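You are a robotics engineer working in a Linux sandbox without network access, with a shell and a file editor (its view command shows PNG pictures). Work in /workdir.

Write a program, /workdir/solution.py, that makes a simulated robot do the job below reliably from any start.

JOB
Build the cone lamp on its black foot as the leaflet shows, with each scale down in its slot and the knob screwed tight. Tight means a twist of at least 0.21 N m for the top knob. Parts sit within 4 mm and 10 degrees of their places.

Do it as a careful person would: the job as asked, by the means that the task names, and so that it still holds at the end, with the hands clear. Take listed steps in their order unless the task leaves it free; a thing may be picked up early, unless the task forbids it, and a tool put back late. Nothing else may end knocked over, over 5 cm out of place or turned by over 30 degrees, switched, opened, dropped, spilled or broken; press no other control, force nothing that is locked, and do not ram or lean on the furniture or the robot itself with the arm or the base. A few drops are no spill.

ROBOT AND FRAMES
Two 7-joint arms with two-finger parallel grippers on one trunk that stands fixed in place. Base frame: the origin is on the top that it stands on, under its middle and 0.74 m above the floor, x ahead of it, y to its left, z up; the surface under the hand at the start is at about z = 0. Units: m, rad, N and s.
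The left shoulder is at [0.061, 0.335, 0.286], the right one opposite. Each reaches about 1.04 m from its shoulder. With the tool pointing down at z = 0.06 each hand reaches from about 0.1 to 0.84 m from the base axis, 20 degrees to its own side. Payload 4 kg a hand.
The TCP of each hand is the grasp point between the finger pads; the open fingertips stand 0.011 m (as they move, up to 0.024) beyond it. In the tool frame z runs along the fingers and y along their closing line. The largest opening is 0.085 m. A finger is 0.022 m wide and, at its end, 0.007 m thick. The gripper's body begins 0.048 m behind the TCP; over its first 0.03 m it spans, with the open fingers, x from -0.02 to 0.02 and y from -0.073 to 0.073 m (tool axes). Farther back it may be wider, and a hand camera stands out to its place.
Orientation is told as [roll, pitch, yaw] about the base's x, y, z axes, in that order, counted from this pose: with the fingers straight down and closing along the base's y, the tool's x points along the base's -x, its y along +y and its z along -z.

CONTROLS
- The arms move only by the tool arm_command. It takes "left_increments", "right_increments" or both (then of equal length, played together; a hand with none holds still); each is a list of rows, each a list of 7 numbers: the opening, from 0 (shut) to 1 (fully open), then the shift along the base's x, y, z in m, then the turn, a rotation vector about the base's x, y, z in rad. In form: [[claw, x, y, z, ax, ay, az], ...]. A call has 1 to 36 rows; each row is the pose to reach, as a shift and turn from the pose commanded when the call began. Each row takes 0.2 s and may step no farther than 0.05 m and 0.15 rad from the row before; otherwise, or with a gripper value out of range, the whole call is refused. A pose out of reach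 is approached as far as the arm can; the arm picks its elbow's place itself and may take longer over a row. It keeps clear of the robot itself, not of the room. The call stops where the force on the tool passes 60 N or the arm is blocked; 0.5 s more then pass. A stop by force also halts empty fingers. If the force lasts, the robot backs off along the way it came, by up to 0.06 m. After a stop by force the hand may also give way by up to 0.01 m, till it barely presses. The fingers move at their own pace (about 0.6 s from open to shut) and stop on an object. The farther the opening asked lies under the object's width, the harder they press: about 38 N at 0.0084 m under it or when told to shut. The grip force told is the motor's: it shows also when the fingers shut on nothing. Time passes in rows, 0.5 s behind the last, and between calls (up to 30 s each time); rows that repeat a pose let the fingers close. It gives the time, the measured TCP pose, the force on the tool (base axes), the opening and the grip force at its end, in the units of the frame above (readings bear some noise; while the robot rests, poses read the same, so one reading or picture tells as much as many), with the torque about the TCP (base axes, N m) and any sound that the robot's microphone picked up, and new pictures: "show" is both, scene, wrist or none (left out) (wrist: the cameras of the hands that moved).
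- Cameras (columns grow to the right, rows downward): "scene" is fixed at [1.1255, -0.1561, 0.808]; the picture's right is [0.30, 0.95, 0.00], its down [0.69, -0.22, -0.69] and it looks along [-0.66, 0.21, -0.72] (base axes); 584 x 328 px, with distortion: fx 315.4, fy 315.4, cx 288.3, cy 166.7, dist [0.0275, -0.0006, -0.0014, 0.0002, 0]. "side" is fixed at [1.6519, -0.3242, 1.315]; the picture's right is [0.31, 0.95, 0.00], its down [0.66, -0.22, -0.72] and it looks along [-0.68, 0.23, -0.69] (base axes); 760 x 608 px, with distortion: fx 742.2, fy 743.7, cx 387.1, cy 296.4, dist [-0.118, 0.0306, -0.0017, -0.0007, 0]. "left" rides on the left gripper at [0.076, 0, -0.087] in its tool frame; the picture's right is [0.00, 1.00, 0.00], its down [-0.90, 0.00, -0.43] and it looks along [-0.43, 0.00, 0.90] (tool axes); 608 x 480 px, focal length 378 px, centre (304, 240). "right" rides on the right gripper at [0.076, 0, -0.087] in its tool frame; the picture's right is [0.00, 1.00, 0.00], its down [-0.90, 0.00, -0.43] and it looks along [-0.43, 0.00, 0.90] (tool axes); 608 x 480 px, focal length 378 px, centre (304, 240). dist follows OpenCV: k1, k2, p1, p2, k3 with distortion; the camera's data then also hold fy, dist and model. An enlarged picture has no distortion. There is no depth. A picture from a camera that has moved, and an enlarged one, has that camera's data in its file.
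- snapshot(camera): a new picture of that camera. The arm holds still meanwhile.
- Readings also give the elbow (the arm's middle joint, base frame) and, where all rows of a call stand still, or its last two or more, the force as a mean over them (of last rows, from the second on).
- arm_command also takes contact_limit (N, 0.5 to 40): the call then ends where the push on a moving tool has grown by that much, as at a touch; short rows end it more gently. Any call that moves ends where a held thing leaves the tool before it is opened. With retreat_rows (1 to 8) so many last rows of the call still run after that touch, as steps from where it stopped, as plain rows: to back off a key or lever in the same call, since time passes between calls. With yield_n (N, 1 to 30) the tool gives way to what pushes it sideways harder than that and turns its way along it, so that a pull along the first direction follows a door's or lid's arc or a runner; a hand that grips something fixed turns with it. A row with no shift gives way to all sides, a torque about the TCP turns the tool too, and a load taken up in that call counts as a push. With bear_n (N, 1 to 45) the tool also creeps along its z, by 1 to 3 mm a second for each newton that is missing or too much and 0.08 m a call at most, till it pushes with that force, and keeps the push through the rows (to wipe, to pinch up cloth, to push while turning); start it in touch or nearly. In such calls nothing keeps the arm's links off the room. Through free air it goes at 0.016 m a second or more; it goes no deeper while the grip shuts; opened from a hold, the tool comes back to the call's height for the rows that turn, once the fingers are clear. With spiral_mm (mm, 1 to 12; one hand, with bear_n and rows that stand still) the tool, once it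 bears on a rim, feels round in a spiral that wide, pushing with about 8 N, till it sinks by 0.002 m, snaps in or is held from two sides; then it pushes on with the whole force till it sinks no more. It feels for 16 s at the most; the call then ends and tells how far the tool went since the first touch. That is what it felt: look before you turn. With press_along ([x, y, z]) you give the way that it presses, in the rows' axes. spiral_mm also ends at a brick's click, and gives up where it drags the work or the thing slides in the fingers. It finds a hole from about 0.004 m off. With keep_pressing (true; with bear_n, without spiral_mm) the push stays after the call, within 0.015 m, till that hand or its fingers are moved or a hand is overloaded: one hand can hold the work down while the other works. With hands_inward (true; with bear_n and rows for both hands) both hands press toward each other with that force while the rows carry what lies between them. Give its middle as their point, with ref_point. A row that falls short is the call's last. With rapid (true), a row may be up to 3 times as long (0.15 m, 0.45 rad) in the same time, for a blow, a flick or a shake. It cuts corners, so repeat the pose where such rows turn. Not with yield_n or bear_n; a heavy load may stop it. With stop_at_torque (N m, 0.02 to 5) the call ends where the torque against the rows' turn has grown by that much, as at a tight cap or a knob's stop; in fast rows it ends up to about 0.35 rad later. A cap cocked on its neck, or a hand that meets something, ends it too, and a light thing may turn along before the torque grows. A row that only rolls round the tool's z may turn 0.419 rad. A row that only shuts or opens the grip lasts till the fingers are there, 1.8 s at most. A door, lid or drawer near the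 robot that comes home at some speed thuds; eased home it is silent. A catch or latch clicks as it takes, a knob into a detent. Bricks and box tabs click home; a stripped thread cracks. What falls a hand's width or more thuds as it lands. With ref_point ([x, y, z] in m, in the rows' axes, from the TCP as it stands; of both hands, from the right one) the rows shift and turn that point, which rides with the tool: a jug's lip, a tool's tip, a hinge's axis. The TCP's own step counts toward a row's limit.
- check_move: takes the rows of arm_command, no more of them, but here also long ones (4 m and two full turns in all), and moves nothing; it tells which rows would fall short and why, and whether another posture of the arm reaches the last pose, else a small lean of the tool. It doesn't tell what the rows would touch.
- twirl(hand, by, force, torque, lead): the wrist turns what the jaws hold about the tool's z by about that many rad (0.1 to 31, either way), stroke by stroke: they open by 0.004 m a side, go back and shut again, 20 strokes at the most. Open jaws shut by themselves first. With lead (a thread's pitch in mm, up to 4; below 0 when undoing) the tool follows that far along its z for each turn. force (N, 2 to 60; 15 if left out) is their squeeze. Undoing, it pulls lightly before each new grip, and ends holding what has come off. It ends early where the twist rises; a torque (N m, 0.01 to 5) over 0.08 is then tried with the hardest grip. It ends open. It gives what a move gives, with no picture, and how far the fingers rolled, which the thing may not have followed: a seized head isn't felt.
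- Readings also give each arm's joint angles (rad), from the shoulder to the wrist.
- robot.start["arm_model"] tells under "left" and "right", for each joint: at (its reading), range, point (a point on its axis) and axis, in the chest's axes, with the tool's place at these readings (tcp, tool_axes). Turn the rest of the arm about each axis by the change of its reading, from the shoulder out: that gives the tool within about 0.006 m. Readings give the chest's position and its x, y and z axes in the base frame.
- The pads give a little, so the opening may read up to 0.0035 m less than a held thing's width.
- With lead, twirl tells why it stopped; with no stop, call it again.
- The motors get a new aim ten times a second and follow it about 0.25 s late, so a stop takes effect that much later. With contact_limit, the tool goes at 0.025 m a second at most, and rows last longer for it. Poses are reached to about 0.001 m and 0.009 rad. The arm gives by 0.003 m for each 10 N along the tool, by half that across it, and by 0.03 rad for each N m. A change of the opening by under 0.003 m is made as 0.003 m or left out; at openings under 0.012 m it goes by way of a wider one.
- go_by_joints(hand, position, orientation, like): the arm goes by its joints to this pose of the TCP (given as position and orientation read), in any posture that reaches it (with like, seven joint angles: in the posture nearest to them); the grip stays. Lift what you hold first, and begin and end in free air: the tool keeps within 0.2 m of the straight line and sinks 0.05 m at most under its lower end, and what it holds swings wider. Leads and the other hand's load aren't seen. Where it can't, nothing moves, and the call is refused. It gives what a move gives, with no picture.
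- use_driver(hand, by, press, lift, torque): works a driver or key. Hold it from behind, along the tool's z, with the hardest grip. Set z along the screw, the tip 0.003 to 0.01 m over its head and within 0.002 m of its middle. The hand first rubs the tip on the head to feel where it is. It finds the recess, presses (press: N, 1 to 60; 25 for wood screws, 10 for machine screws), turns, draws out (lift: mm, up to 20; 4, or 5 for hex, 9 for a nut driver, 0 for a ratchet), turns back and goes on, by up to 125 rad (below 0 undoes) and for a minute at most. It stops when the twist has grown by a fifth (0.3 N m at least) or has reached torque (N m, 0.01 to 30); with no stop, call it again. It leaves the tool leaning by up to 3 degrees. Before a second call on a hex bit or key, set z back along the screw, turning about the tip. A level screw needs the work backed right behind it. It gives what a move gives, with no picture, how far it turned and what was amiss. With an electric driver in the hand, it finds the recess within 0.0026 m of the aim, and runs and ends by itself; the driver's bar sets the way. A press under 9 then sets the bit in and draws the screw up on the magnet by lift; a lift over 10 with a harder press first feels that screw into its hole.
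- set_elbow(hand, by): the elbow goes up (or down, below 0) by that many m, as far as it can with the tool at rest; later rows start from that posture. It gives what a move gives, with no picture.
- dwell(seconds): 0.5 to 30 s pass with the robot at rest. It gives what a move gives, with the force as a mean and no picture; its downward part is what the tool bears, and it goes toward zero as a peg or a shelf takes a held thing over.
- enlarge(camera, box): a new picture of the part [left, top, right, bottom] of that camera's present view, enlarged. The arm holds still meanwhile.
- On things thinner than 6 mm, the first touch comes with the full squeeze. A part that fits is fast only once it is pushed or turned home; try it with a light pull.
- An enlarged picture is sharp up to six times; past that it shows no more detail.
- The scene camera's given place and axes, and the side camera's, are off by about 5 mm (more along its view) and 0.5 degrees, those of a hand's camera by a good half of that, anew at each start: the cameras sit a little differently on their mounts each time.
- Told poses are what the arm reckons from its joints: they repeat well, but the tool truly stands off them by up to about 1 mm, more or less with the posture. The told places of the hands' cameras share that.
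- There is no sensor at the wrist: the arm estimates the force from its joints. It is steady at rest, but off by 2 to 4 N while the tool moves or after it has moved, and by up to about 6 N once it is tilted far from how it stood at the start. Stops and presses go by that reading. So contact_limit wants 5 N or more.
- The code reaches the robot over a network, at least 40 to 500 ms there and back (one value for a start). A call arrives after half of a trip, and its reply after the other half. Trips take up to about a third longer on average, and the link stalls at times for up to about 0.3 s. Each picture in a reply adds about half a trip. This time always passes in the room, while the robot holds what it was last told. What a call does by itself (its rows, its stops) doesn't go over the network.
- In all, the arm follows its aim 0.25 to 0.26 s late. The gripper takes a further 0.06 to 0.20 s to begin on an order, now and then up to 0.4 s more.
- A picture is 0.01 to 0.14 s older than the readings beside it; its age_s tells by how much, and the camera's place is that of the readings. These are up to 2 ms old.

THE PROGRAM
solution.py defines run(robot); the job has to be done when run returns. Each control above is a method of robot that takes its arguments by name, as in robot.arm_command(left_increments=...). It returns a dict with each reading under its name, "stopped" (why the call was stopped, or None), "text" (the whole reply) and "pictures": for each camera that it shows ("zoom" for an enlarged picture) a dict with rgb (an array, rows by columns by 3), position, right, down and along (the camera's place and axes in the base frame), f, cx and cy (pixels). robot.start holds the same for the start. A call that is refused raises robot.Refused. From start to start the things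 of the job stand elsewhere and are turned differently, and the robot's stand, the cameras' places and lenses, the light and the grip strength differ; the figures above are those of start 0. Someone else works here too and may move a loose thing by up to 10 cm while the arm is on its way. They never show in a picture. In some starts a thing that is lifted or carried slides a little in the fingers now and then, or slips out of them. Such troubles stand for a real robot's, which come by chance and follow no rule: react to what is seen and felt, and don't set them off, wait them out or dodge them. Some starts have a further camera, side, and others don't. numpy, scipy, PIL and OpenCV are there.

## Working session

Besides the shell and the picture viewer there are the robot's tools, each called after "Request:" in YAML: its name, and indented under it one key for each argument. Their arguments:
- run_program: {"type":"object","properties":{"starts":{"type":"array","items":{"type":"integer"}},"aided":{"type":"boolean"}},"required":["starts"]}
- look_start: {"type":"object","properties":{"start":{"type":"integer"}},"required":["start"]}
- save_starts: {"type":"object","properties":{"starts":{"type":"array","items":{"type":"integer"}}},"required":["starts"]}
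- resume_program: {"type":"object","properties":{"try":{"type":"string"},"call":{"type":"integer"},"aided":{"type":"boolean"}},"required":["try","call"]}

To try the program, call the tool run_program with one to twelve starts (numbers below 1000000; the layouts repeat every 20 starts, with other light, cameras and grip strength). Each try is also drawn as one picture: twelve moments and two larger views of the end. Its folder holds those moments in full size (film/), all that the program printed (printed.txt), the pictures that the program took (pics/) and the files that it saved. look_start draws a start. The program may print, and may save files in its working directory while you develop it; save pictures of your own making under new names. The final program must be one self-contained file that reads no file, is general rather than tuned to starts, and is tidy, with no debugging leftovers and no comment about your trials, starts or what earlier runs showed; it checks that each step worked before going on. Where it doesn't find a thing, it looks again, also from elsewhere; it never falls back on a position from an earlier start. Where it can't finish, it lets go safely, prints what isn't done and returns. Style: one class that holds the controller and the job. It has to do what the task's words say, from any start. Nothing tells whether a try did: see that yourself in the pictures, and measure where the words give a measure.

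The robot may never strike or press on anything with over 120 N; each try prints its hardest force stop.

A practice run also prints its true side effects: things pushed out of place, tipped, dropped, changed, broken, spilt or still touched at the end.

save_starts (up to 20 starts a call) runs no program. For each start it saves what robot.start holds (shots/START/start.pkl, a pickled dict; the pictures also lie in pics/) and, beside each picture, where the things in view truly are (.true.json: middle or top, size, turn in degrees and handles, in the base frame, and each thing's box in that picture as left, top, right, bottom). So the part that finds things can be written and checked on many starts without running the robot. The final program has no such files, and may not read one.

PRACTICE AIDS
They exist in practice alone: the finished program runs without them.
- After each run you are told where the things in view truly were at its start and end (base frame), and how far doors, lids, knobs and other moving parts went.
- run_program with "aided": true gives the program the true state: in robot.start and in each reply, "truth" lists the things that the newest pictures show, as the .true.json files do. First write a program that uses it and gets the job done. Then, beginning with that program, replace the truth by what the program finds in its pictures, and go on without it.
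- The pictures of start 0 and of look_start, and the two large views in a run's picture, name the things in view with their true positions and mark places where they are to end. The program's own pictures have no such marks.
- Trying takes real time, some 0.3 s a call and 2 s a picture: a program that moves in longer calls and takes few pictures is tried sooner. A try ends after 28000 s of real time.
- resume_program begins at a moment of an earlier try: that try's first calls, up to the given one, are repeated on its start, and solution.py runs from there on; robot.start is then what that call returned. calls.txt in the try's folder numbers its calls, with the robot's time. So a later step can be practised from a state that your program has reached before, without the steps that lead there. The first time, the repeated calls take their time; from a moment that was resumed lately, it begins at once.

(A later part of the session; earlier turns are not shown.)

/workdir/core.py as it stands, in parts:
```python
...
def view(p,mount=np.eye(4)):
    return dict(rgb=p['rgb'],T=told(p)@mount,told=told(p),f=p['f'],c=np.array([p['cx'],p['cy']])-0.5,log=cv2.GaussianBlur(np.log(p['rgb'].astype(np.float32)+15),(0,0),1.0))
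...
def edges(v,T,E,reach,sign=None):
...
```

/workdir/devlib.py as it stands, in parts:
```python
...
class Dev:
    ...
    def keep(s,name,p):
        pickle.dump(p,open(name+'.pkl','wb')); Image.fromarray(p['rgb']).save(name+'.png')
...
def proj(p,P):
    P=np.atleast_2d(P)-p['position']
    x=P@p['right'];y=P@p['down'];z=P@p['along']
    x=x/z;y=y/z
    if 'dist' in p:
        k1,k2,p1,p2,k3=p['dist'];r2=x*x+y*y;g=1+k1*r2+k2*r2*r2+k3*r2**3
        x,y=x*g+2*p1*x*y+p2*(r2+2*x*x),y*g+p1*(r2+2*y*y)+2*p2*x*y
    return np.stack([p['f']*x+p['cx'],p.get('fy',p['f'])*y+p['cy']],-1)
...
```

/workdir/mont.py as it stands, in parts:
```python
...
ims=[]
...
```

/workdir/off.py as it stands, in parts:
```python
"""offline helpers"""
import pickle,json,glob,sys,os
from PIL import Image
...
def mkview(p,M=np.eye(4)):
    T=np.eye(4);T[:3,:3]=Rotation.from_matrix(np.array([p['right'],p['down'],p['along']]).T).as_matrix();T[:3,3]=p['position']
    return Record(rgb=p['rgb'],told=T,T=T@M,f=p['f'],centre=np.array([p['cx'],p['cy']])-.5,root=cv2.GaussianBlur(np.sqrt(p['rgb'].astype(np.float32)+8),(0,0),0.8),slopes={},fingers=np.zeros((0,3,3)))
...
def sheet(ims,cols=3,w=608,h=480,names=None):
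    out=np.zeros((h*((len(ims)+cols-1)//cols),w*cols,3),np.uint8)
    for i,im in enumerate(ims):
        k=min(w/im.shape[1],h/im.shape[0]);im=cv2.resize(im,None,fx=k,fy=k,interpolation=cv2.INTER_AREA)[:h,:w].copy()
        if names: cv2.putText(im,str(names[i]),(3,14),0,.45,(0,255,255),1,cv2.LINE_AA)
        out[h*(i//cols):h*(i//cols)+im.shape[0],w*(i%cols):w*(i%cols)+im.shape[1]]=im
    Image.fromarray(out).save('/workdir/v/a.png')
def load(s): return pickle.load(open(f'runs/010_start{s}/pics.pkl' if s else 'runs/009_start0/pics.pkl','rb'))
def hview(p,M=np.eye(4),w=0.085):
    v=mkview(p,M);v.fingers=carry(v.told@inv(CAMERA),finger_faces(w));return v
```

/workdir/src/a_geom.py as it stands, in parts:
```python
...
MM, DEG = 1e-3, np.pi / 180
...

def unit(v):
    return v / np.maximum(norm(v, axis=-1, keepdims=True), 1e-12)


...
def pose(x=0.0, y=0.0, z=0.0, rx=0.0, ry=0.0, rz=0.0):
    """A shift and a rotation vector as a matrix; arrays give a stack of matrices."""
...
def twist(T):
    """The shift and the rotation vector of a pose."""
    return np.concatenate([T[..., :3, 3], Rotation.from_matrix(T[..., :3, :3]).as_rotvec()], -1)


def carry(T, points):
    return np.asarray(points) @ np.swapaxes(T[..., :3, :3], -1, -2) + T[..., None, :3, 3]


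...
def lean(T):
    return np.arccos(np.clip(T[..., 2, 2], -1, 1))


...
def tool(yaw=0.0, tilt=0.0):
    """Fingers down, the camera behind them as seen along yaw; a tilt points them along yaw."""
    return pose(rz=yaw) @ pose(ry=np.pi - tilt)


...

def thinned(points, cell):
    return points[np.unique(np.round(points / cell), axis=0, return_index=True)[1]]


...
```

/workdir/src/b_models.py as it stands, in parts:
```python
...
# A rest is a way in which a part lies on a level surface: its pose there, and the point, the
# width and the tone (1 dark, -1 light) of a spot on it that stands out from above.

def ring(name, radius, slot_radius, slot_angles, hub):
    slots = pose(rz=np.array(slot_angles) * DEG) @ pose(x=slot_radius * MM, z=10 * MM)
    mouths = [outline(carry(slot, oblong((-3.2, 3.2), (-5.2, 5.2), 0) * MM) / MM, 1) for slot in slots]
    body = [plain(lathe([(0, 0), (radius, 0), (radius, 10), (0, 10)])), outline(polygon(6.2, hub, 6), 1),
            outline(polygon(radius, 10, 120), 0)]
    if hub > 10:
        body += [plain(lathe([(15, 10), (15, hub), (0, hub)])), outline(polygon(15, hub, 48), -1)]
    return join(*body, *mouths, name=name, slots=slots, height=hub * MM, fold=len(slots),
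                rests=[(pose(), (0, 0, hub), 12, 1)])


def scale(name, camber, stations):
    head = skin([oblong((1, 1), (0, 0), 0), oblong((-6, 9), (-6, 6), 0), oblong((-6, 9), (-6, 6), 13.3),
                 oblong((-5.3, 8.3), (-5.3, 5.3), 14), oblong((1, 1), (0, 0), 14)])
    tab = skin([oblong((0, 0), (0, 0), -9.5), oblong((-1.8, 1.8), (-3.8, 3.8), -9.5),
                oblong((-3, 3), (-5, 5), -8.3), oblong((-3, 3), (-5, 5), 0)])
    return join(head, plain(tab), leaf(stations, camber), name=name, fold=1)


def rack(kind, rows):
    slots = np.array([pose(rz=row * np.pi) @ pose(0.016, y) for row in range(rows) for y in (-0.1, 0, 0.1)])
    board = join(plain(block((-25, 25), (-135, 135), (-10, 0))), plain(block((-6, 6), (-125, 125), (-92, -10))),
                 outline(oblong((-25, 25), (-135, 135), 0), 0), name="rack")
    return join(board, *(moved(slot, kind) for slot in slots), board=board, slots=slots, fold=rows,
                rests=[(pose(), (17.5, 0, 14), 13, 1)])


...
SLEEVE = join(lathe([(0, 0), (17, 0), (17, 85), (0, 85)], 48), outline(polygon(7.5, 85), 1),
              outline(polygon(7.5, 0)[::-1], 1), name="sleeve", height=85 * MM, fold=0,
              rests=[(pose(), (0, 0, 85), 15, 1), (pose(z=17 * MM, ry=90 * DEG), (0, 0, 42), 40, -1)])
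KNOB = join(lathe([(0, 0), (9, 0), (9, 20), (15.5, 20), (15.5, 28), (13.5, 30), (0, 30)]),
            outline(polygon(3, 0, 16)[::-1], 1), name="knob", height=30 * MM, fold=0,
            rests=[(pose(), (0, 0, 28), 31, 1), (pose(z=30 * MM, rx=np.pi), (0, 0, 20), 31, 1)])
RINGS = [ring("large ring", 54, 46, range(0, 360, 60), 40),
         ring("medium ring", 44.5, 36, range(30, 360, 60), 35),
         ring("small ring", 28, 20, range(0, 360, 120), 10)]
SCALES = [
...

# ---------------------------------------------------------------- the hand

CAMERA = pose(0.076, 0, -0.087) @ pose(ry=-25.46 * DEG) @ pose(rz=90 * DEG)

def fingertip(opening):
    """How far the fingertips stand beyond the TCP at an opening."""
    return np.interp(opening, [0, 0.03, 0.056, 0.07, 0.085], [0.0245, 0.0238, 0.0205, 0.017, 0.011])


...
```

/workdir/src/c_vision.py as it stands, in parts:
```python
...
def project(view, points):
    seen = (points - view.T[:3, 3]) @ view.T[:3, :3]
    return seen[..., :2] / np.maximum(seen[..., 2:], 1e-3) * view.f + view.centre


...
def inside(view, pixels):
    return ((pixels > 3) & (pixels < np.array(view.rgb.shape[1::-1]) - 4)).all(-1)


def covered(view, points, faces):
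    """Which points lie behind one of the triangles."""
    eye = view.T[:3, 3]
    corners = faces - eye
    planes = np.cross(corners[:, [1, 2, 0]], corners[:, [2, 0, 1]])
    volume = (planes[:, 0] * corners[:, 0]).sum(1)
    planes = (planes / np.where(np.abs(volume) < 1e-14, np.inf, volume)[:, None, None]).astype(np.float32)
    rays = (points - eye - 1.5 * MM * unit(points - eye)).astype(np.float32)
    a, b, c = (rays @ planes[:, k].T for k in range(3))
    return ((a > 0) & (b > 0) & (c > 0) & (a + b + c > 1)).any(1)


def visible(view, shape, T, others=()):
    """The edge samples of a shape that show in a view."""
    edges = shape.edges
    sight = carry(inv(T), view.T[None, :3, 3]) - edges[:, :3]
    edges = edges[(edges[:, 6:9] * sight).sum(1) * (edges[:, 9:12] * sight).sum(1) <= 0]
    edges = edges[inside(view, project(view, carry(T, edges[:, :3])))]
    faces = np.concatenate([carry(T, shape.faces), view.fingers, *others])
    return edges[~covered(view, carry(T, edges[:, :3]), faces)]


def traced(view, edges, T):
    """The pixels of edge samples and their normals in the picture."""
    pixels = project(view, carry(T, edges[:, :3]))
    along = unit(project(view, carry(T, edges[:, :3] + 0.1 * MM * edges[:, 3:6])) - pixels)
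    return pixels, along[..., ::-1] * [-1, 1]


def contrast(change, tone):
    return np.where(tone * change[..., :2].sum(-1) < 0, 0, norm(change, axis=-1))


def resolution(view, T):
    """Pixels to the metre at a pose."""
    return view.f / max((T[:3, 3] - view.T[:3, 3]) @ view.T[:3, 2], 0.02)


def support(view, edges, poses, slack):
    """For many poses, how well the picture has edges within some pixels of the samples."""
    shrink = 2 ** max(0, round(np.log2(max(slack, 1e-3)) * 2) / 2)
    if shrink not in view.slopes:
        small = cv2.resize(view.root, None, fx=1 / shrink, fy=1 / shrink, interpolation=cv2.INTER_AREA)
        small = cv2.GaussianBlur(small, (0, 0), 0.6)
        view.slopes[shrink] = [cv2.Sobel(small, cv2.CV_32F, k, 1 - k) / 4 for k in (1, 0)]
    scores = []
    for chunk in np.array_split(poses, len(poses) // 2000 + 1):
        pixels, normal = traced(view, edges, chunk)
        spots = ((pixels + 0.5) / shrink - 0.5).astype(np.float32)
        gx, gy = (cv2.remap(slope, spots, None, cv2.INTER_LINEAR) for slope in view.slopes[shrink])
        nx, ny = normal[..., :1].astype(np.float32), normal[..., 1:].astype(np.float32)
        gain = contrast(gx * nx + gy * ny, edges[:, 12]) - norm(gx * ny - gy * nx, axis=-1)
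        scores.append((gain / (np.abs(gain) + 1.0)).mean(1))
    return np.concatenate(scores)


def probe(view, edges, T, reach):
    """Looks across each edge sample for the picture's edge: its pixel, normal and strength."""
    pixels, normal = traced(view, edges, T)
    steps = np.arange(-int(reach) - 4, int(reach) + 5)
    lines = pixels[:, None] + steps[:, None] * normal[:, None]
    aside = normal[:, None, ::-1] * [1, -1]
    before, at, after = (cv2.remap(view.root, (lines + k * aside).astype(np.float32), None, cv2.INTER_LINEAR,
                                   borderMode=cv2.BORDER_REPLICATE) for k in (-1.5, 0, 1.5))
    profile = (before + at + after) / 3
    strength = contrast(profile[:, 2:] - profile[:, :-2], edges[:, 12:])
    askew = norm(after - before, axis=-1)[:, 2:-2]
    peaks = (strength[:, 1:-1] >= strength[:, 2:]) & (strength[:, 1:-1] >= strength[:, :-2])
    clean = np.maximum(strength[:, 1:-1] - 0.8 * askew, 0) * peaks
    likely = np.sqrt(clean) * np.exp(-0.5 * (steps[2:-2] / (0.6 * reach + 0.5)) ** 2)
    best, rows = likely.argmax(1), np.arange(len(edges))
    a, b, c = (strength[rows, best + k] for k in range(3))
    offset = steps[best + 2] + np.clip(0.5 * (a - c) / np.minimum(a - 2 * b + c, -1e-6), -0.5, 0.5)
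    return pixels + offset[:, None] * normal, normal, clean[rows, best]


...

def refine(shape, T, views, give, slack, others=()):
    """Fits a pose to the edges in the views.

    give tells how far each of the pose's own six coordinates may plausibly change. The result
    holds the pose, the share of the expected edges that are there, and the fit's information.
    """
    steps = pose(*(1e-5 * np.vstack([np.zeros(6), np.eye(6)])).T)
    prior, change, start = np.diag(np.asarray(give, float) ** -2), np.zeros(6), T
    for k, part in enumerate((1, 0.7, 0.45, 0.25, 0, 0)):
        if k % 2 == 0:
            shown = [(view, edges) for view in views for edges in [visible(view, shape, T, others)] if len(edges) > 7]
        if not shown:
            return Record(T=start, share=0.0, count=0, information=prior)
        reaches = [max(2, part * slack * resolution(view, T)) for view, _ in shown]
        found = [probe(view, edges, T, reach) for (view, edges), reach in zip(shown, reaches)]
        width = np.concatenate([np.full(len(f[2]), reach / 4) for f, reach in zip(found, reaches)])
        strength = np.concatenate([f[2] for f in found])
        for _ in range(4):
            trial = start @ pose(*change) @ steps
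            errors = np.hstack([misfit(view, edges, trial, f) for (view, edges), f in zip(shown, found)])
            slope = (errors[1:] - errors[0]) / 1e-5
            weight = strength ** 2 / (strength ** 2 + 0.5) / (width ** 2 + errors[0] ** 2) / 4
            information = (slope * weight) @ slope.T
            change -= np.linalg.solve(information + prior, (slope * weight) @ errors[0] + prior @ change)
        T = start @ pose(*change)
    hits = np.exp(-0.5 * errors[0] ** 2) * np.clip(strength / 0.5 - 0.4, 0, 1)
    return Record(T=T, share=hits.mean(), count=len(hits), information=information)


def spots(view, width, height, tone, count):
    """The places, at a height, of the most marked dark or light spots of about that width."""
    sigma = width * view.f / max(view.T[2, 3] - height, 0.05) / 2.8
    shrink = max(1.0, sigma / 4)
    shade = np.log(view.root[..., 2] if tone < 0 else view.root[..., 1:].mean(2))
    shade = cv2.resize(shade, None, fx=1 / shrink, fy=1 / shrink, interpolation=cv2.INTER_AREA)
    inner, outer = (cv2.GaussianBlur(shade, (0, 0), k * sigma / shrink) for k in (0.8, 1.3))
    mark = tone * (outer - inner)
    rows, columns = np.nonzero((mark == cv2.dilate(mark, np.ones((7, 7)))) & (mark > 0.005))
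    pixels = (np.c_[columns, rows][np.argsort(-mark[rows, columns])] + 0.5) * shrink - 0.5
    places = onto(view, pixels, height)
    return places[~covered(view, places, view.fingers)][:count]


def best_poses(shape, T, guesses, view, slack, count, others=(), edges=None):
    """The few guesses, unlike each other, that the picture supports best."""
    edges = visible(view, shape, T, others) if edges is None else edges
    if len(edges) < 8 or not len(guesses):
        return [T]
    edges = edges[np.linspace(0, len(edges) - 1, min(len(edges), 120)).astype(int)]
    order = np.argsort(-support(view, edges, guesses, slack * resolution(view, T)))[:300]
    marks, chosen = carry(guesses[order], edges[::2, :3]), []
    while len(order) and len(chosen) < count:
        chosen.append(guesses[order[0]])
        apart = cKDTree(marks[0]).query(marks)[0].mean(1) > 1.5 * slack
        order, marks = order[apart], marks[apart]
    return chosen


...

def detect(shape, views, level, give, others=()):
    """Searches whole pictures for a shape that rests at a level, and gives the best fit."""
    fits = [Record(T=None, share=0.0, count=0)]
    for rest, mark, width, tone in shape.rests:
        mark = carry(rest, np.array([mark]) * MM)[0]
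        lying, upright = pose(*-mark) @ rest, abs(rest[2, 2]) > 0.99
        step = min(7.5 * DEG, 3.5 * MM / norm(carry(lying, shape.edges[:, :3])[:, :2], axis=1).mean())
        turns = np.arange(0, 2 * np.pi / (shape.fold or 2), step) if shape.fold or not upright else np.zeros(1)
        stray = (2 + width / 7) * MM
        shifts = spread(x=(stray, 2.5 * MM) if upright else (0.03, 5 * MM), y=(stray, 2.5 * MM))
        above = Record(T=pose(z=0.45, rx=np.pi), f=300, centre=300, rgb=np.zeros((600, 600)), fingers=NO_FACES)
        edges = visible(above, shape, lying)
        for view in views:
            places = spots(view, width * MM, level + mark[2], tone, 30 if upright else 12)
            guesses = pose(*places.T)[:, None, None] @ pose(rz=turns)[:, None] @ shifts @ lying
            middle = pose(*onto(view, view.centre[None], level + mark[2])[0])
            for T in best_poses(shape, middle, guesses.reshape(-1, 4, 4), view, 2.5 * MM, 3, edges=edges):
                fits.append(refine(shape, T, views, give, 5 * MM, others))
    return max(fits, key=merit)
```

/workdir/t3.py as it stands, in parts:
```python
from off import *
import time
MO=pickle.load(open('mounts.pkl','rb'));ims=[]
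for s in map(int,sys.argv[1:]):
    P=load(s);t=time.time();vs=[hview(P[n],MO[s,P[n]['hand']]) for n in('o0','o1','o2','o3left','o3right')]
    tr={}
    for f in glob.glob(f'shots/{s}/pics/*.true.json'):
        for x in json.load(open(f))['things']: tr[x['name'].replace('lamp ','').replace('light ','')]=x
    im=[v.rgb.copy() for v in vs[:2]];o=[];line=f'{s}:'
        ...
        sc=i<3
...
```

```bash
cd /workdir; python3 - <<'E'
s=open('src/c_vision.py').read()
s=s.replace("view.root[..., 2] if tone < 0 else view.root[..., 1:].mean(2))","view.root[..., 2] if tone < 0 else view.root.mean(2))")
s=s.replace("stray = (2 + width / 7) * MM","stray = (1.5 + width / 7) * MM")
s=s.replace("""    edges = edges[np.linspace(0, len(edges) - 1, min(len(edges), 120)).astype(int)]
    order = np.argsort(-support(view, edges, guesses, slack * resolution(view, T)))[:300]
    marks, chosen = carry(guesses[order], edges[::2, :3]), []
    while len(order) and len(chosen) < count:
        chosen.append(guesses[order[0]])
        apart = cKDTree(marks[0]).query(marks)[0].mean(1) > 1.5 * slack
        order, marks = order[apart], marks[apart]
""","""    for samples, keep in ((31, 1500), (150, 100)):
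        if len(guesses) > keep or keep == 100:
            scores = support(view, evenly(edges, samples), guesses, slack * resolution(view, T))
            guesses = guesses[np.argsort(-scores)[:keep]]
    chosen = []
    while len(guesses) and len(chosen) < count:
        chosen.append(guesses[0])
        gaps = cKDTree(carry(guesses[0], edges[:, :3])).query(carry(guesses, evenly(edges, 20)[:, :3]))[0]
        guesses = guesses[gaps.mean(1) > slack + MM]
""")
s=s.replace("""    edges = edges[inside(view, project(view, carry(T, edges[:, :3])))]
    faces""","""    edges = evenly(edges[inside(view, project(view, carry(T, edges[:, :3])))], 400)
    faces""")
s=s.replace("""    corners = faces - eye
""","""    if not len(points):
        return np.zeros(0, bool)
    pixels, corners = project(view, points), project(view, faces)
    corners = faces[((corners.max(1) > pixels.min(0)) & (corners.min(1) < pixels.max(0))).all(1)] - eye
""")
s=s.replace("""    pixels = project(view, carry(T, edges[:, :3]))
    along = unit(project(view, carry(T, edges[:, :3] + 0.1 * MM * edges[:, 3:6])) - pixels)
    return pixels, along[..., ::-1] * [-1, 1]
""","""    local = (inv(view.T) @ T).astype(np.float32)
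    seen = carry(local, edges[:, :3].astype(np.float32))
    tangent = edges[:, 3:6].astype(np.float32) @ np.swapaxes(local[..., :3, :3], -1, -2)
    flat = seen[..., :2] / np.maximum(seen[..., 2:], 1e-3)
    along = unit(tangent[..., :2] - flat * tangent[..., 2:])
    return flat * np.float32(view.f) + view.centre.astype(np.float32), along[..., ::-1] * np.float32([-1, 1])
""")
s=s.replace("""            for T in best_poses(shape, middle, guesses.reshape(-1, 4, 4), view, 2.5 * MM, 3, edges=edges):
                fits.append(refine(shape, T, views, give, 5 * MM, others))
    return max(fits, key=merit)""","""            for T in best_poses(shape, middle, guesses.reshape(-1, 4, 4), view, 2.5 * MM, 3, edges=edges):
                fits.append(refine(shape, T, [view], give, 5 * MM, others))
    fits = [refine(shape, fit.T, views, give, 4 * MM, others) for fit in sorted(fits, key=merit)[-5:]]
    return max(fits, key=merit)""").replace("    fits = [Record(T=None, share=0.0, count=0)]\n","    fits = []\n")
s=s.replace("30 if upright else 12","40 if upright else 12")
open('src/c_vision.py','w').write(s)
s=open('src/a_geom.py').read()
s=s.replace('''def thinned(''','''def evenly(rows, count):
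    return rows[np.linspace(0, len(rows) - 1, min(len(rows), count)).astype(int)]


def thinned(''')
s=s.replace("return v / np.maximum(norm(v, axis=-1, keepdims=True), 1e-12)","return v / np.maximum(length(v), 1e-12)[..., None]").replace("def unit(v):",'''def length(v):
    return np.sqrt(np.einsum("...i,...i", v, v))


def unit(v):''')
open('src/a_geom.py','w').write(s)
s=open('src/c_vision.py').read()
s=s.replace("np.where(tone * change[..., :2].sum(-1) < 0, 0, norm(change, axis=-1))","length(change) * (tone * (change[..., 0] + change[..., 1]) >= 0)").replace("norm(gx * ny - gy * nx, axis=-1)","length(gx * ny - gy * nx)").replace("norm(after - before, axis=-1)","length(after - before)")
open('src/c_vision.py','w').write(s)
E
sed -i 's/^import pickle,json,glob,sys,os/import pickle,json,glob,sys,os\nos.environ["OPENBLAS_NUM_THREADS"]="1"/' off.py; echo 'cv2.setNumThreads(1)' >> off.py
(python3 -m cProfile -o /tmp/prof t3.py 17 3 0 1 > /tmp/a & python3 t3.py 6 10 12 16 13 >/tmp/b; wait; cat /tmp/a /tmp/b) 2>&1 | tr -s ' '; python3 -c "
import pstats;pstats.Stats('/tmp/prof').sort_stats('tottime').print_stats(8)" | tail -12 | cut -c1-120
```

```text
17: [ 697 -229 102] 0 0.75| [237 230 102] 0 0.80| [332 134 103] 0 0.77| [-2 1 7] 2 0.64| [-1 2 4] 3 0.69| [0 0 0] 0 0.78| [0 0 4] 7 0.77| [610 82 26] 9 0.72| 8
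3: [ 697 -231 101] 0 0.71| [167 159 102] 0 0.61| [333 134 102] 0 0.76| [-1 0 4] 2 0.64| [1 0 2] 2 0.73| [ 1 -1 -1] 0 0.78| [ 1 0 -2] 10 0.68| [ 510 -183 15] 1 0.73| 8
0: [ 696 -229 102] 0 0.73| [307 301 103] 0 0.59| [332 135 103] 0 0.76| [-3 1 7] 2 0.61| [-1 1 4] 2 0.65| [-1 0 1] 0 0.79| [-1 1 3] 4 0.79| [ 393 -111 27] 3 0.71| 8
1: [ 695 -230 102] 0 0.70| [236 230 101] 0 0.73| [332 135 102] 0 0.75| [-3 0 7] 2 0.66| [-1 1 3] 3 0.68| [-1 -1 3] 89 0.68| [-1 -1 2] 4 0.74| [393 311 25] 4 0.68| 8
6: [ 698 -231 101] 0 0.72| [167 160 101] 0 0.60| [333 135 103] 0 0.71| [-1 1 5] 2 0.60| [0 1 2] 3 0.65| [2 0 0] 89 0.66| [2 0 0] 6 0.73| [518 203 16] 1 0.73| 8
10: [ 698 -232 100] 0 0.68| [167 159 100] 0 0.59| [333 134 102] 0 0.69| [-1 -1 4] 2 0.59| [ 0 -1 1] 2 0.65| [ 1 -1 -1] 0 0.75| [ 1 0 -1] 9 0.62| [489 86 25] 1 0.78| 8
12: [ 662 -265 101] 0 0.71| [272 265 102] 0 0.56| [297 99 103] 0 0.76| [-2 0 6] 2 0.56| [0 2 3] 3 0.65| [0 1 1] 0 0.76| [0 0 3] 5 0.76| [654 -83 22] 1 0.58| 8
16: [ 697 -229 102] 0 0.71| [237 230 102] 0 0.73| [333 135 103] 0 0.71| [-3 -1 5] 9 0.56| [0 2 4] 3 0.68| [1 1 1] 0 0.75| [0 0 2] 4 0.73| [613 -96 26] 4 0.80| 8
13: [ 697 -229 101] 0 0.73| [237 229 103] 0 0.81| [332 134 102] 0 0.81| [-2 1 5] 2 0.66| [0 1 2] 3 0.73| [ 0 1 -1] 0 0.82| [0 0 3] 5 0.84| [536 260 1] 8 0.77| 8

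   ncalls  tottime  percall  cumtime  percall filename:lineno(function)
     9189    5.125    0.001    8.030    0.001 src:289(traced)
    78524    4.660    0.000    4.660    0.000 {method 'reduce' of 'numpy.ufunc' objects}
    25912    3.427    0.000    3.427    0.000 {remap}
    56521    2.404    0.000    2.404    0.000 {built-in method numpy._core._multiarray_umath.c_einsum}
    41660    2.392    0.000    2.392    0.000 src:249(project)
      340    2.246    0.007   14.362    0.042 src:308(support)
    56339    2.034    0.000    2.140    0.000 src:50(carry)
     4284    1.101    0.000    6.091    0.001 src:264(covered)
```

```bash
cd /workdir; python3 - <<'E'
s=open('src/c_vision.py').read()
s=s.replace('''def refine(shape''','''def redness(view, shape, T, others=()):
    """The log of red over green on the side of a shape that shows."""
    points = carry(T, evenly(shape.cloud, 150))
    points = points[inside(view, project(view, points))]
    points = points[~covered(view, points, np.concatenate([carry(T, shape.faces), view.fingers, *others]))]
    columns, rows = np.round(project(view, points)).astype(int).T
    return 2 * np.log(view.root[rows, columns, 0] / view.root[rows, columns, 1])


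def refine(shape''')
open('src/c_vision.py','w').write(s)
E
cat > t4.py <<'E'
from off import *
MO=pickle.load(open('mounts.pkl','rb'));ims=[]
K={17:(610,82,11),3:(424,265,9),0:(393,-111,9),1:(393,311,9),6:(518,203,0),10:(489,86,9),12:(441,176,9),16:(613,-96,9),13:(536,260,30)}
for s in K:
    P=load(s);vs=[hview(P[n],MO[s,P[n]['hand']]) for n in('o0','o1','o2','o3left','o3right')]
    line=f'{s}:';T=pose(*np.array(K[s])*MM,rx=np.pi*(s==13))
    f=refine(KNOB,T,vs,(.01,.01,.003,.02,.02,.1),.004)
    for sh,T in [(KNOB,f.T)]+[(sh,detect(sh,vs,.005,(.01,.01,.005,.07,.07,.2)).T) for sh in (RINGS[0],SLEEVE)]+[(k,pose(*r,.101,rz=-45*DEG)@pose(0,0)@pose(-.05*(s==12)*0,-.05*(s==12))@pose(.016)) for k,r in zip(SCALES,((.6965,-.2295),(.237,.230),(.332,.134)))]:
        r=np.concatenate([redness(v,sh,T) for v in vs]);line+=f' {sh.name} {np.percentile(r,[25,50,75])}'
    print(line)
    v=max(vs,key=lambda v:len(visible(v,KNOB,f.T))-norm(v.T[:2,3]-f.T[:2,3])*100);u=project(v,f.T[:3,3]).astype(int);ims.append(cv2.resize(v.rgb[max(u[1]-30,0):u[1]+30,max(u[0]-30,0):u[0]+30],(200,200),interpolation=cv2.INTER_CUBIC))
sheet(ims,9,200,200)
E
python3 t4.py | tr -s ' '
```

```text
17: knob [0.38 0.46 0.54] large ring [0.19 0.22 0.25] sleeve [0.07 0.09 0.12] large scale [0.3 0.43 0.58] medium scale [0.64 0.69 0.72] small scale [0.22 0.27 0.32]
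3: knob [0.28 0.51 0.61] large ring [0.22 0.24 0.26] sleeve [0.11 0.13 0.16] large scale [0.28 0.47 0.58] medium scale [0.68 0.71 0.75] small scale [0.26 0.29 0.39]
0: knob [0.38 0.47 0.55] large ring [0.19 0.21 0.23] sleeve [0.09 0.13 0.17] large scale [0.23 0.26 0.5 ] medium scale [0.65 0.69 0.73] small scale [0.24 0.27 0.32]
1: knob [0.38 0.47 0.57] large ring [0.19 0.21 0.23] sleeve [0.09 0.12 0.17] large scale [0.25 0.33 0.49] medium scale [0.63 0.67 0.71] small scale [0.22 0.26 0.31]
6: knob [0.41 0.51 0.59] large ring [0.19 0.22 0.24] sleeve [0.11 0.13 0.18] large scale [0.36 0.48 0.56] medium scale [0.66 0.69 0.73] small scale [0.24 0.27 0.32]
10: knob [0.37 0.47 0.53] large ring [0.18 0.21 0.22] sleeve [0.06 0.09 0.11] large scale [0.23 0.36 0.55] medium scale [0.64 0.68 0.72] small scale [0.23 0.26 0.31]
12: knob [0.39 0.47 0.55] large ring [0.18 0.22 0.24] sleeve [0.1 0.13 0.17] large scale [0.24 0.28 0.4 ] medium scale [0.64 0.69 0.73] small scale [0.14 0.23 0.32]
16: knob [0.36 0.44 0.51] large ring [0.19 0.22 0.27] sleeve [0.06 0.1 0.12] large scale [0.2 0.26 0.4 ] medium scale [0.61 0.68 0.73] small scale [0.23 0.27 0.33]
13: knob [0.5 0.58 0.67] large ring [0.22 0.24 0.26] sleeve [0.12 0.14 0.19] large scale [0.27 0.35 0.52] medium scale [0.67 0.71 0.75] small scale [0.27 0.3 0.36]
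```

View /workdir/v/a.png

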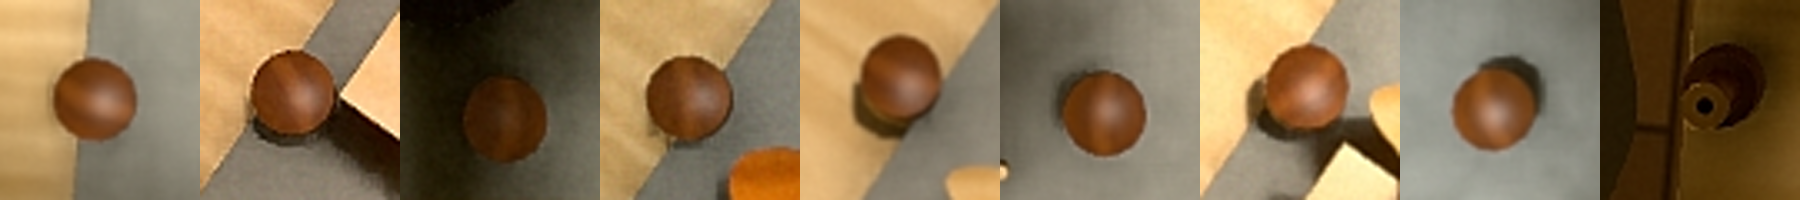

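```bash
cd /workdir
python3 - <<'E'
from off import *
for s in(0,1,3,6):
    P=load(s)
    for h in HANDS:
        X=[]
        for n,p in P.items():
            if p['hand']==h:
                T=np.eye(4);T[:3,:3]=p['R'];T[:3,3]=p['tcp'];X.append(twist(inv(T@CAMERA)@mkview(p).told)*1000)
        print(s,h,np.mean(X,0),np.std(X,0))
print({k:v for k,v in P['cleft1'].items() if k not in('rgb','R')},P['cleft1']['rgb'].shape)
# leaflet extents in overviews
E
python3 - <<'E'
import os;os.chdir('/workdir')
from off import *
ims=[]
for s in range(20):
    d=pickle.load(open(f'shots/{s}/start.pkl','rb'));p=d['pictures']['scene']
    u,v=np.meshgrid(np.arange(-.1,.8,.003),np.arange(-.25,.3,.003));P=np.stack([(u+v)/2**.5,(v-u)/2**.5,0*u],-1)
    import devlib
    uv=devlib.proj(p,P.reshape(-1,3)).reshape(*u.shape,2).astype(np.float32);im=cv2.remap(p['rgb'],uv,None,cv2.INTER_LINEAR)
    for vv in(0.05,.1,.15,.2): cv2.line(im,(0,int((vv+.25)/.003)),(8,int((vv+.25)/.003)),(0,255,0));cv2.line(im,(290,int((vv+.25)/.003)),(300,int((vv+.25)/.003)),(0,255,0))
    im[int(.4/.003),::4]=(255,0,0)
    ims.append(im)
sheet(ims,5,300,184,names=list(range(20)))
E
```

```text
0 left [-1.47 -0.16 -1.4  -1.58  0.56 -0.62] [0.49 0.34 0.2  1.24 1.68 0.96]
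0 right [ 0.76 -0.5  -0.23 -1.57 -0.81  0.07] [0.25 0.29 0.21 1.54 0.92 0.75]
1 left [-1.26 -0.11 -1.35 -0.02 -0.3   0.36] [0.12 0.15 0.07 0.58 0.63 0.7 ]
1 right [ 0.6  -0.53 -0.29 -0.45  0.12  0.69] [0.2  0.18 0.15 0.8  0.37 0.65]
3 left [-1.42 -0.29 -1.44 -0.09  1.2  -0.84] [0.17 0.3  0.35 1.3  0.85 0.57]
3 right [ 0.55 -0.54 -0.35 -0.32  1.32 -0.73] [0.24 0.12 0.26 1.01 1.17 1.17]
6 left [-1.35 -0.29 -1.28 -0.71 -0.62  0.07] [0.33 0.26 0.16 0.98 0.83 0.73]
6 right [ 0.76 -0.37 -0.28  0.05 -0.85  1.06] [0.13 0.15 0.25 0.37 1.01 1.15]
{'position': array([ 0.44, -0.03,  0.38]), 'right': array([-0.71, -0.7 ,  0.  ]), 'down': array([-0.67,  0.67, -0.33]), 'along': array([ 0.23, -0.24, -0.94]), 'f': 1164.0, 'cx': 310.2, 'cy': -184.6, 'age_s': 0.094, 'hand': 'left', 'tcp': array([ 0.45, -0.03,  0.26]), 'q': [0.572, 0.204, -0.178, 2.121, -0.183, 0.037, 0.236]} (480, 608, 3)
```

View /workdir/v/a.png

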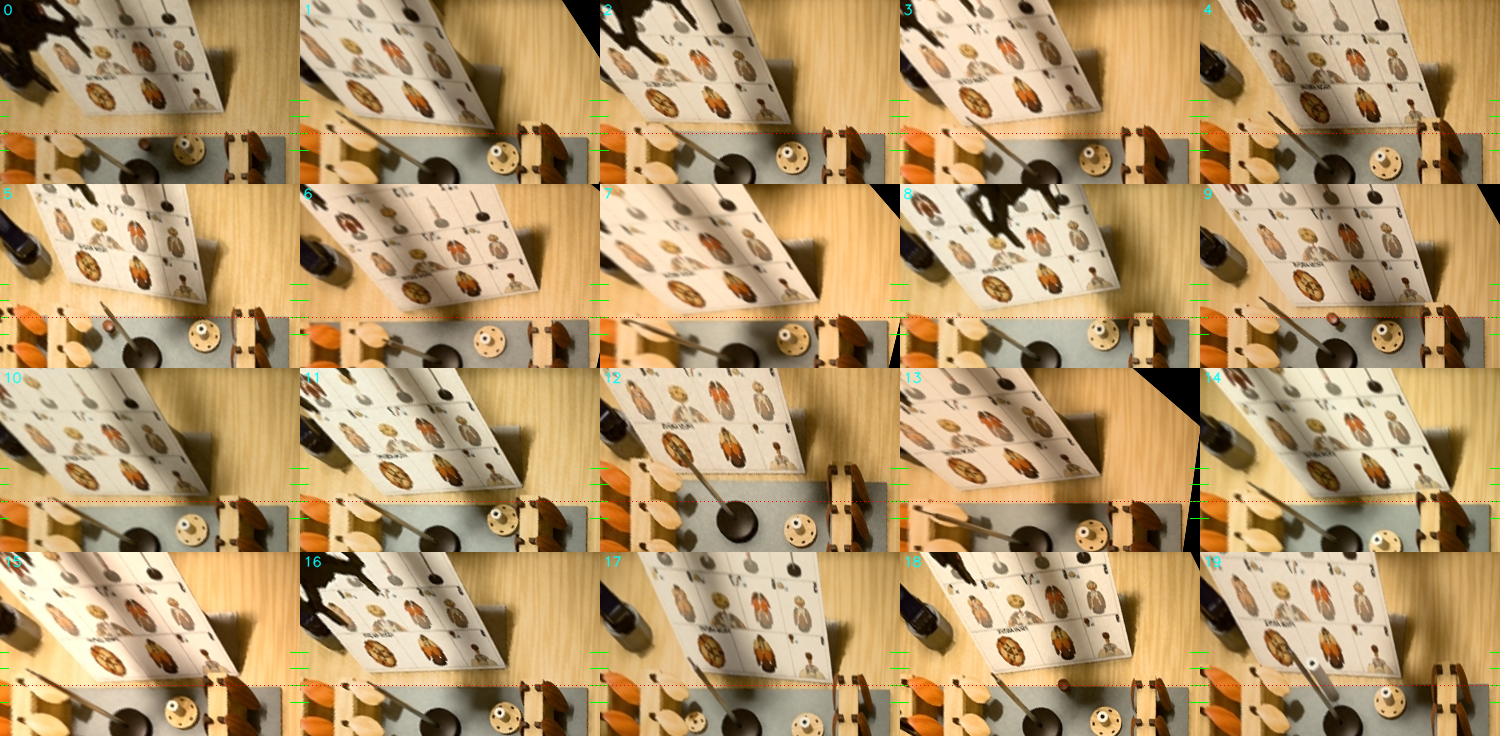

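```bash
cd /workdir
python3 - <<'E'
s=open('src/c_vision.py').read()
s=s.replace('''def spots(view, width, height, tone, count):
    """The places, at a height, of the most marked dark or light spots of about that width."""''','''def spots(view, width, height, hue, count):
    """The places, at a height, of the most marked spots of a hue and about that width."""''')
s=s.replace("np.log(view.root[..., 2] if tone < 0 else view.root.mean(2))","np.log(view.root) @ np.float32(hue)").replace("mark = tone * (outer - inner)","mark = inner - outer")
s=s.replace("for rest, mark, width, tone in shape.rests","for rest, mark, width, hue in shape.rests").replace("level + mark[2], tone,","level + mark[2], hue,")
s=s.replace('''def redness(view, shape, T, others=()):
    """The log of red over green on the side of a shape that shows."""
    points = carry(T, evenly(shape.cloud, 150))
    points = points[inside(view, project(view, points))]
    points = points[~covered(view, points, np.concatenate([carry(T, shape.faces), view.fingers, *others]))]
    columns, rows = np.round(project(view, points)).astype(int).T
    return 2 * np.log(view.root[rows, columns, 0] / view.root[rows, columns, 1])
''','''def coloured(shape, T, views, others):
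    """Whether the side of a shape that shows is about as red as it should be."""
    redness = []
    for view in views:
        points = carry(T, evenly(shape.cloud, 150))
        points = points[inside(view, project(view, points))]
        points = points[~covered(view, points, np.concatenate([carry(T, shape.faces), view.fingers, *others]))]
        columns, rows = np.round(project(view, points)).astype(int).T
        redness += list(2 * np.log(view.root[rows, columns, 0] / view.root[rows, columns, 1]))
    return bool(redness) and shape.redness[0] < np.percentile(redness, 65) < shape.redness[1]
''')
s=s.replace("""    return Record(T=T, share=hits.mean(), count=len(hits), information=information)""","""    share = hits.mean() * (not hasattr(shape, "redness") or coloured(shape, T, views, others))
    return Record(T=T, share=share, count=len(hits), information=information)""")
s=s.replace('''def detect(''','''def locate(shape, T, views, guesses, give, slack, others=()):
    """The best fit among guesses round a pose."""
    starts = best_poses(shape, T, guesses, views[-1], slack, 3, others)
    return max((refine(shape, start, views, give, 2 * slack, others) for start in starts), key=merit)


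def detect(''')
open('src/c_vision.py','w').write(s)
s=open('src/b_models.py').read()
s=s.replace("width and the tone (1 dark, -1 light) of a spot on it that stands out from above.\n","width and the hue of a spot on it that stands out from above. Redness is log(red / green).\n\nDARK, WHITE, BROWN = (-0.33, -0.33, -0.33), (0, 0, 1), (1.5, -1.7, -0.3)\n\n")
s=s.replace("rests=[(pose(), (0, 0, hub), 12, 1)]","redness=(0.08, 0.42), rests=[(pose(), (0, 0, hub), 12, DARK)]").replace("(17.5, 0, 14), 13, 1)","(17.5, 0, 14), 13, DARK)").replace("112, 1)","112, DARK)").replace("15, 1), (pose(z=17","15, DARK), (pose(z=17").replace("40, -1)","40, WHITE)").replace("31, 1)","31, BROWN)")
s=s.replace('name="sleeve", height=85 * MM, fold=0,','name="sleeve", height=85 * MM, fold=0, redness=(-0.2, 0.24),').replace('name="knob", height=30 * MM, fold=0,','name="knob", height=30 * MM, fold=0, redness=(0.3, 1.2),')
s=s.replace('''def ring(name, radius, slot_radius, slot_angles, hub):''','''def round_grips(width, floor, tilts, ends=(pose(),)):
    """Ways to hold a round part by a wall whose free height begins at floor: (tool pose, cost)."""
    grips = []
    for (tilt, cost), yaw, end in itertools.product(tilts.items(), np.arange(24) * 15 * DEG, ends):
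        corner = np.clip(tilt / 45, -1, 1) * 7 * MM
        low = 4 * MM + (7 * MM - abs(corner)) * abs(np.sin(tilt * DEG))
        grips.append((end @ pose(z=floor * MM + low) @ tool(yaw, tilt * DEG)
                      @ pose(-corner, 0, 4 * MM - fingertip(width * MM)), cost))
    return dict(grips=grips, width=width * MM)


def head_grips():
    """Ways to hold a scale by its head, with the camera on the leaf's side or opposite."""
    return dict(width=12 * MM, grips=[
        (pose(-(4 + max(slant, 0) / 5) * MM, 0, (1.6 + abs(slant) / 8) * MM, ry=slant * DEG) @ tool(yaw)
         @ pose(z=-fingertip(12 * MM)), abs(slant) / 8 + cost)
        for slant in range(-20, 21, 5) for yaw, cost in ((np.pi, 0), (0, 1.5))])


def ring(name, radius, slot_radius, slot_angles, hub, grips):''').replace("fold=len(slots),","fold=len(slots), **grips,").replace("name=name, fold=1)","name=name, fold=1, **head_grips())")
s=s.replace("range(0, 360, 60), 40)","range(0, 360, 60), 40, round_grips(30, 15, {-35: 0, -45: 0.5, 35: 1, 0: 0.5}))")
s=s.replace("range(30, 360, 60), 35)","range(30, 360, 60), 35, round_grips(30, 14, {0: 0.2, -25: 0, -40: 0.5, 25: 1}))")
s=s.replace("range(0, 360, 120), 10)","range(0, 360, 120), 10,\n              round_grips(56, 1.8, {0: 0, -20: 0.7, 20: 1, -35: 1, -50: 1.5, -62: 2, 40: 2}))")
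s=s.replace("redness=(-0.2, 0.24),","redness=(-0.2, 0.24),\n              **round_grips(34, 60, {-60: 0, -52: 0.3, -70: 0.3, 50: 1, 60: 1, -25: 1, 0: 1},\n                            (pose(), pose(z=85 * MM, rx=np.pi))),")
s=s.replace("redness=(0.3, 1.2),","redness=(0.3, 1.2),\n            **round_grips(31, 18, {0: 0, -20: 1, 20: 1, -40: 1.5, 40: 1.5}),")
a=s.index("\n\n# ---------------------------------------------------------------- the hand")
hand=s[a:];s=s[:a]
hand=hand.rstrip('\n')+'''


def hand_balls(opening):
    """The hand as balls in the tool frame: centre, radius and the room that each should keep."""
    half, tip = opening / MM / 2, fingertip(opening) / MM
    body = 28 + 0.8 * half
    groups = [((-7.4, 0, 7.4), [half + 3.5], [tip - 3.6], 3.6, 1.5),
              ((-7.4, 0, 7.4), [half + 3.5], tip - np.array([10, 17, 25, 33]), 3.7, 3),
              ((-6, 6), [half + 8], tip - np.array([19, 30, 40]), 7, 4),
              ((-7, 7), [half + 16], (-29, -44), 13, 6),
              ((-10, 10), (body / 5, body * 3 / 5, body), (-58, -72), 11, 7),
              ((75, 95), [12], (-90, -108), 15, 10),
              ((-42,), [14], (-95, -118), 17, 10),
              ((-18, 18), [18], [-98], 21, 10),
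              ((0,), [0], (-130, -170, -210, -250), 46, 15),
              ((0,), [0], [-310], 62, 20)]
    return MM * np.unique([(x, side * y, z, radius, room) for xs, ys, zs, radius, room in groups
                           for x, y, z, side in itertools.product(xs, ys, zs, (1, -1))], axis=0)

'''
open('src/b_models.py','w').write(hand+s+'\n')
E
cat > src/d_arm.py <<'E'

# ---------------------------------------------------------------- the arm, with its elbow up

UPPER_ARM, FOREARM, WRIST = 0.421, 0.3143, 0.3095


def forearm_axes(wrist):
    """The forearm's frame for a wrist given from the shoulder as (azimuth, distance, height)."""
    azimuth, out, up = np.moveaxis(wrist, -1, 0)
    span = np.hypot(out, up)
    bend = np.arccos(np.clip((span ** 2 + FOREARM ** 2 - UPPER_ARM ** 2) / (2 * span * FOREARM), -1, 1))
    return pose(rz=azimuth) @ pose(ry=np.pi / 2 - np.arctan2(up, out) + bend) @ pose(rz=np.pi)


def posture(shoulder, T):
    """For tool poses: the wrist's azimuth, distance and height, and its three joints' angles."""
    x, y, z = np.moveaxis(T[..., :3, 3] - WRIST * T[..., :3, 2] - shoulder, -1, 0)
    wrist = np.stack([np.arctan2(y, x), np.hypot(x, y), z], -1)
    R = np.swapaxes(forearm_axes(wrist), -1, -2)[..., :3, :3] @ T[..., :3, :3]
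    joints = [np.arctan2(-R[..., 1, 2], -R[..., 0, 2]), lean(R), np.arctan2(-R[..., 2, 1], R[..., 2, 0])]
    return np.concatenate([wrist, np.stack(joints, -1)], -1)


def tool_pose(shoulder, six):
    azimuth, out, up, swing, bend, roll = np.moveaxis(six, -1, 0)
    return (pose(*shoulder) @ pose(out * np.cos(azimuth), out * np.sin(azimuth), up) @ forearm_axes(six[..., :3])
            @ pose(rz=swing) @ pose(ry=-bend) @ pose(rz=roll) @ pose(z=WRIST))


def strain(shoulder, T):
    """A cost that grows as poses near the arm's limits, and is infinite beyond them."""
    azimuth, out, up, swing, bend, roll = np.moveaxis(posture(shoulder, T), -1, 0)
    span, across = np.hypot(out, up), -np.sign(shoulder[1]) * azimuth
    spare = np.array([(0.722 - span) / 0.03, (span - 0.255) / 0.03, (out - 0.13) / 0.05, (1.97 - bend) / 0.3,
                      (bend - 0.2) / 0.3, (2.0 - np.abs(swing)) / 1.0, (2.62 - np.abs(roll)) / 0.4,
                      (1.25 - across) / 0.4, (across + 0.8) / 0.3])
    return np.where((spare < 0).any(0), np.inf, (np.maximum(1 - spare, 0) ** 2).sum(0))


def line(A, B, step=0.04, turn=0.12):
    """Poses along the straight way from A to B, without A."""
    shift, spin = B[:3, 3] - A[:3, 3], twist(inv(A) @ B)[3:]
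    count = int(max(norm(shift) / step, norm(spin) / turn)) + 1
    parts = np.arange(1, count + 1)[:, None] / count
    return pose(*(parts * shift).T) @ A @ pose(0, 0, 0, *(parts * spin).T)


def sweep(shoulder, A, B):
    """Poses from A to B along which the wrist's joints turn evenly and the TCP doesn't sag."""
    parts = np.linspace(0, 1, 200)[:, None]
    six = (1 - parts) * posture(shoulder, A) + parts * posture(shoulder, B)
    for _ in range(3):
        six[:, 2] += np.maximum((1 - parts[:, 0]) * A[2, 3] + parts[:, 0] * B[2, 3] - tool_pose(shoulder, six)[:, 2, 3], 0)
    poses = tool_pose(shoulder, six)
    steps = twist(inv(poses[:-1]) @ poses[1:])
    rows = np.cumsum(np.maximum(length(steps[:, :3]) / 0.04, length(steps[:, 3:]) / 0.12))
    return poses[np.searchsorted(rows, np.linspace(0, rows[-1], int(rows[-1]) + 2)[1:] - 1e-9) + 1]

E
cat > t5.py <<'E'
from off import *
exec(open('src/d_arm.py').read())
P=load(0);S={'left':np.array([.0605,.3354,.2857]),'right':np.array([.06,-.3354,.2857])}
for n in('o0','o1','cleft1','cleft2','cleft4','cright5','cright2'):
    p=P[n];T=np.eye(4);T[:3,:3]=p['R'];T[:3,3]=p['tcp'];six=posture(S[p['hand']],T)
    print(n,six,np.array(p['q']),np.abs(tool_pose(S[p['hand']],six)-T).max().round(6),strain(S[p['hand']],T))
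E
python3 t5.py
```

```text
o0 [-0.68  0.14  0.4   0.22  1.25 -0.53] [ 0.61 -0.43 -0.01  1.93  0.19  1.25 -0.47] 0.0 0.6514982946199812
o1 [ 0.32  0.46  0.4  -0.07  1.18  0.16] [ 0.29  0.36 -0.03  1.18  0.08  1.18 -0.15] 0.0 0.0
cleft1 [-0.75  0.31  0.2  -0.71  0.04  0.73] [ 0.61  0.2  -0.15  2.13 -0.2   0.03  0.25] 0.0 inf
cleft2 [-0.74  0.53  0.3   0.    1.38  2.14] [ 0.69  0.56 -0.08  1.21  0.04  1.37  2.12] 0.0 0.0
cleft4 [-0.79  0.53  0.3   0.    1.38 -2.1 ] [ 0.8   0.55  0.03  1.22 -0.02  1.37 -2.08] 0.0 0.0
cright5 [ 1.05  0.47  0.25 -0.55  1.25  1.86] [ 1.04  0.45  0.    1.55  0.56  1.24 -1.86] 0.0 0.2526795986225029
cright2 [ 0.65  0.5   0.3   0.    1.32 -2.23] [ 0.62  0.47 -0.03  1.36  0.01  1.31  2.23] 0.0 0.00029351416846723786
```

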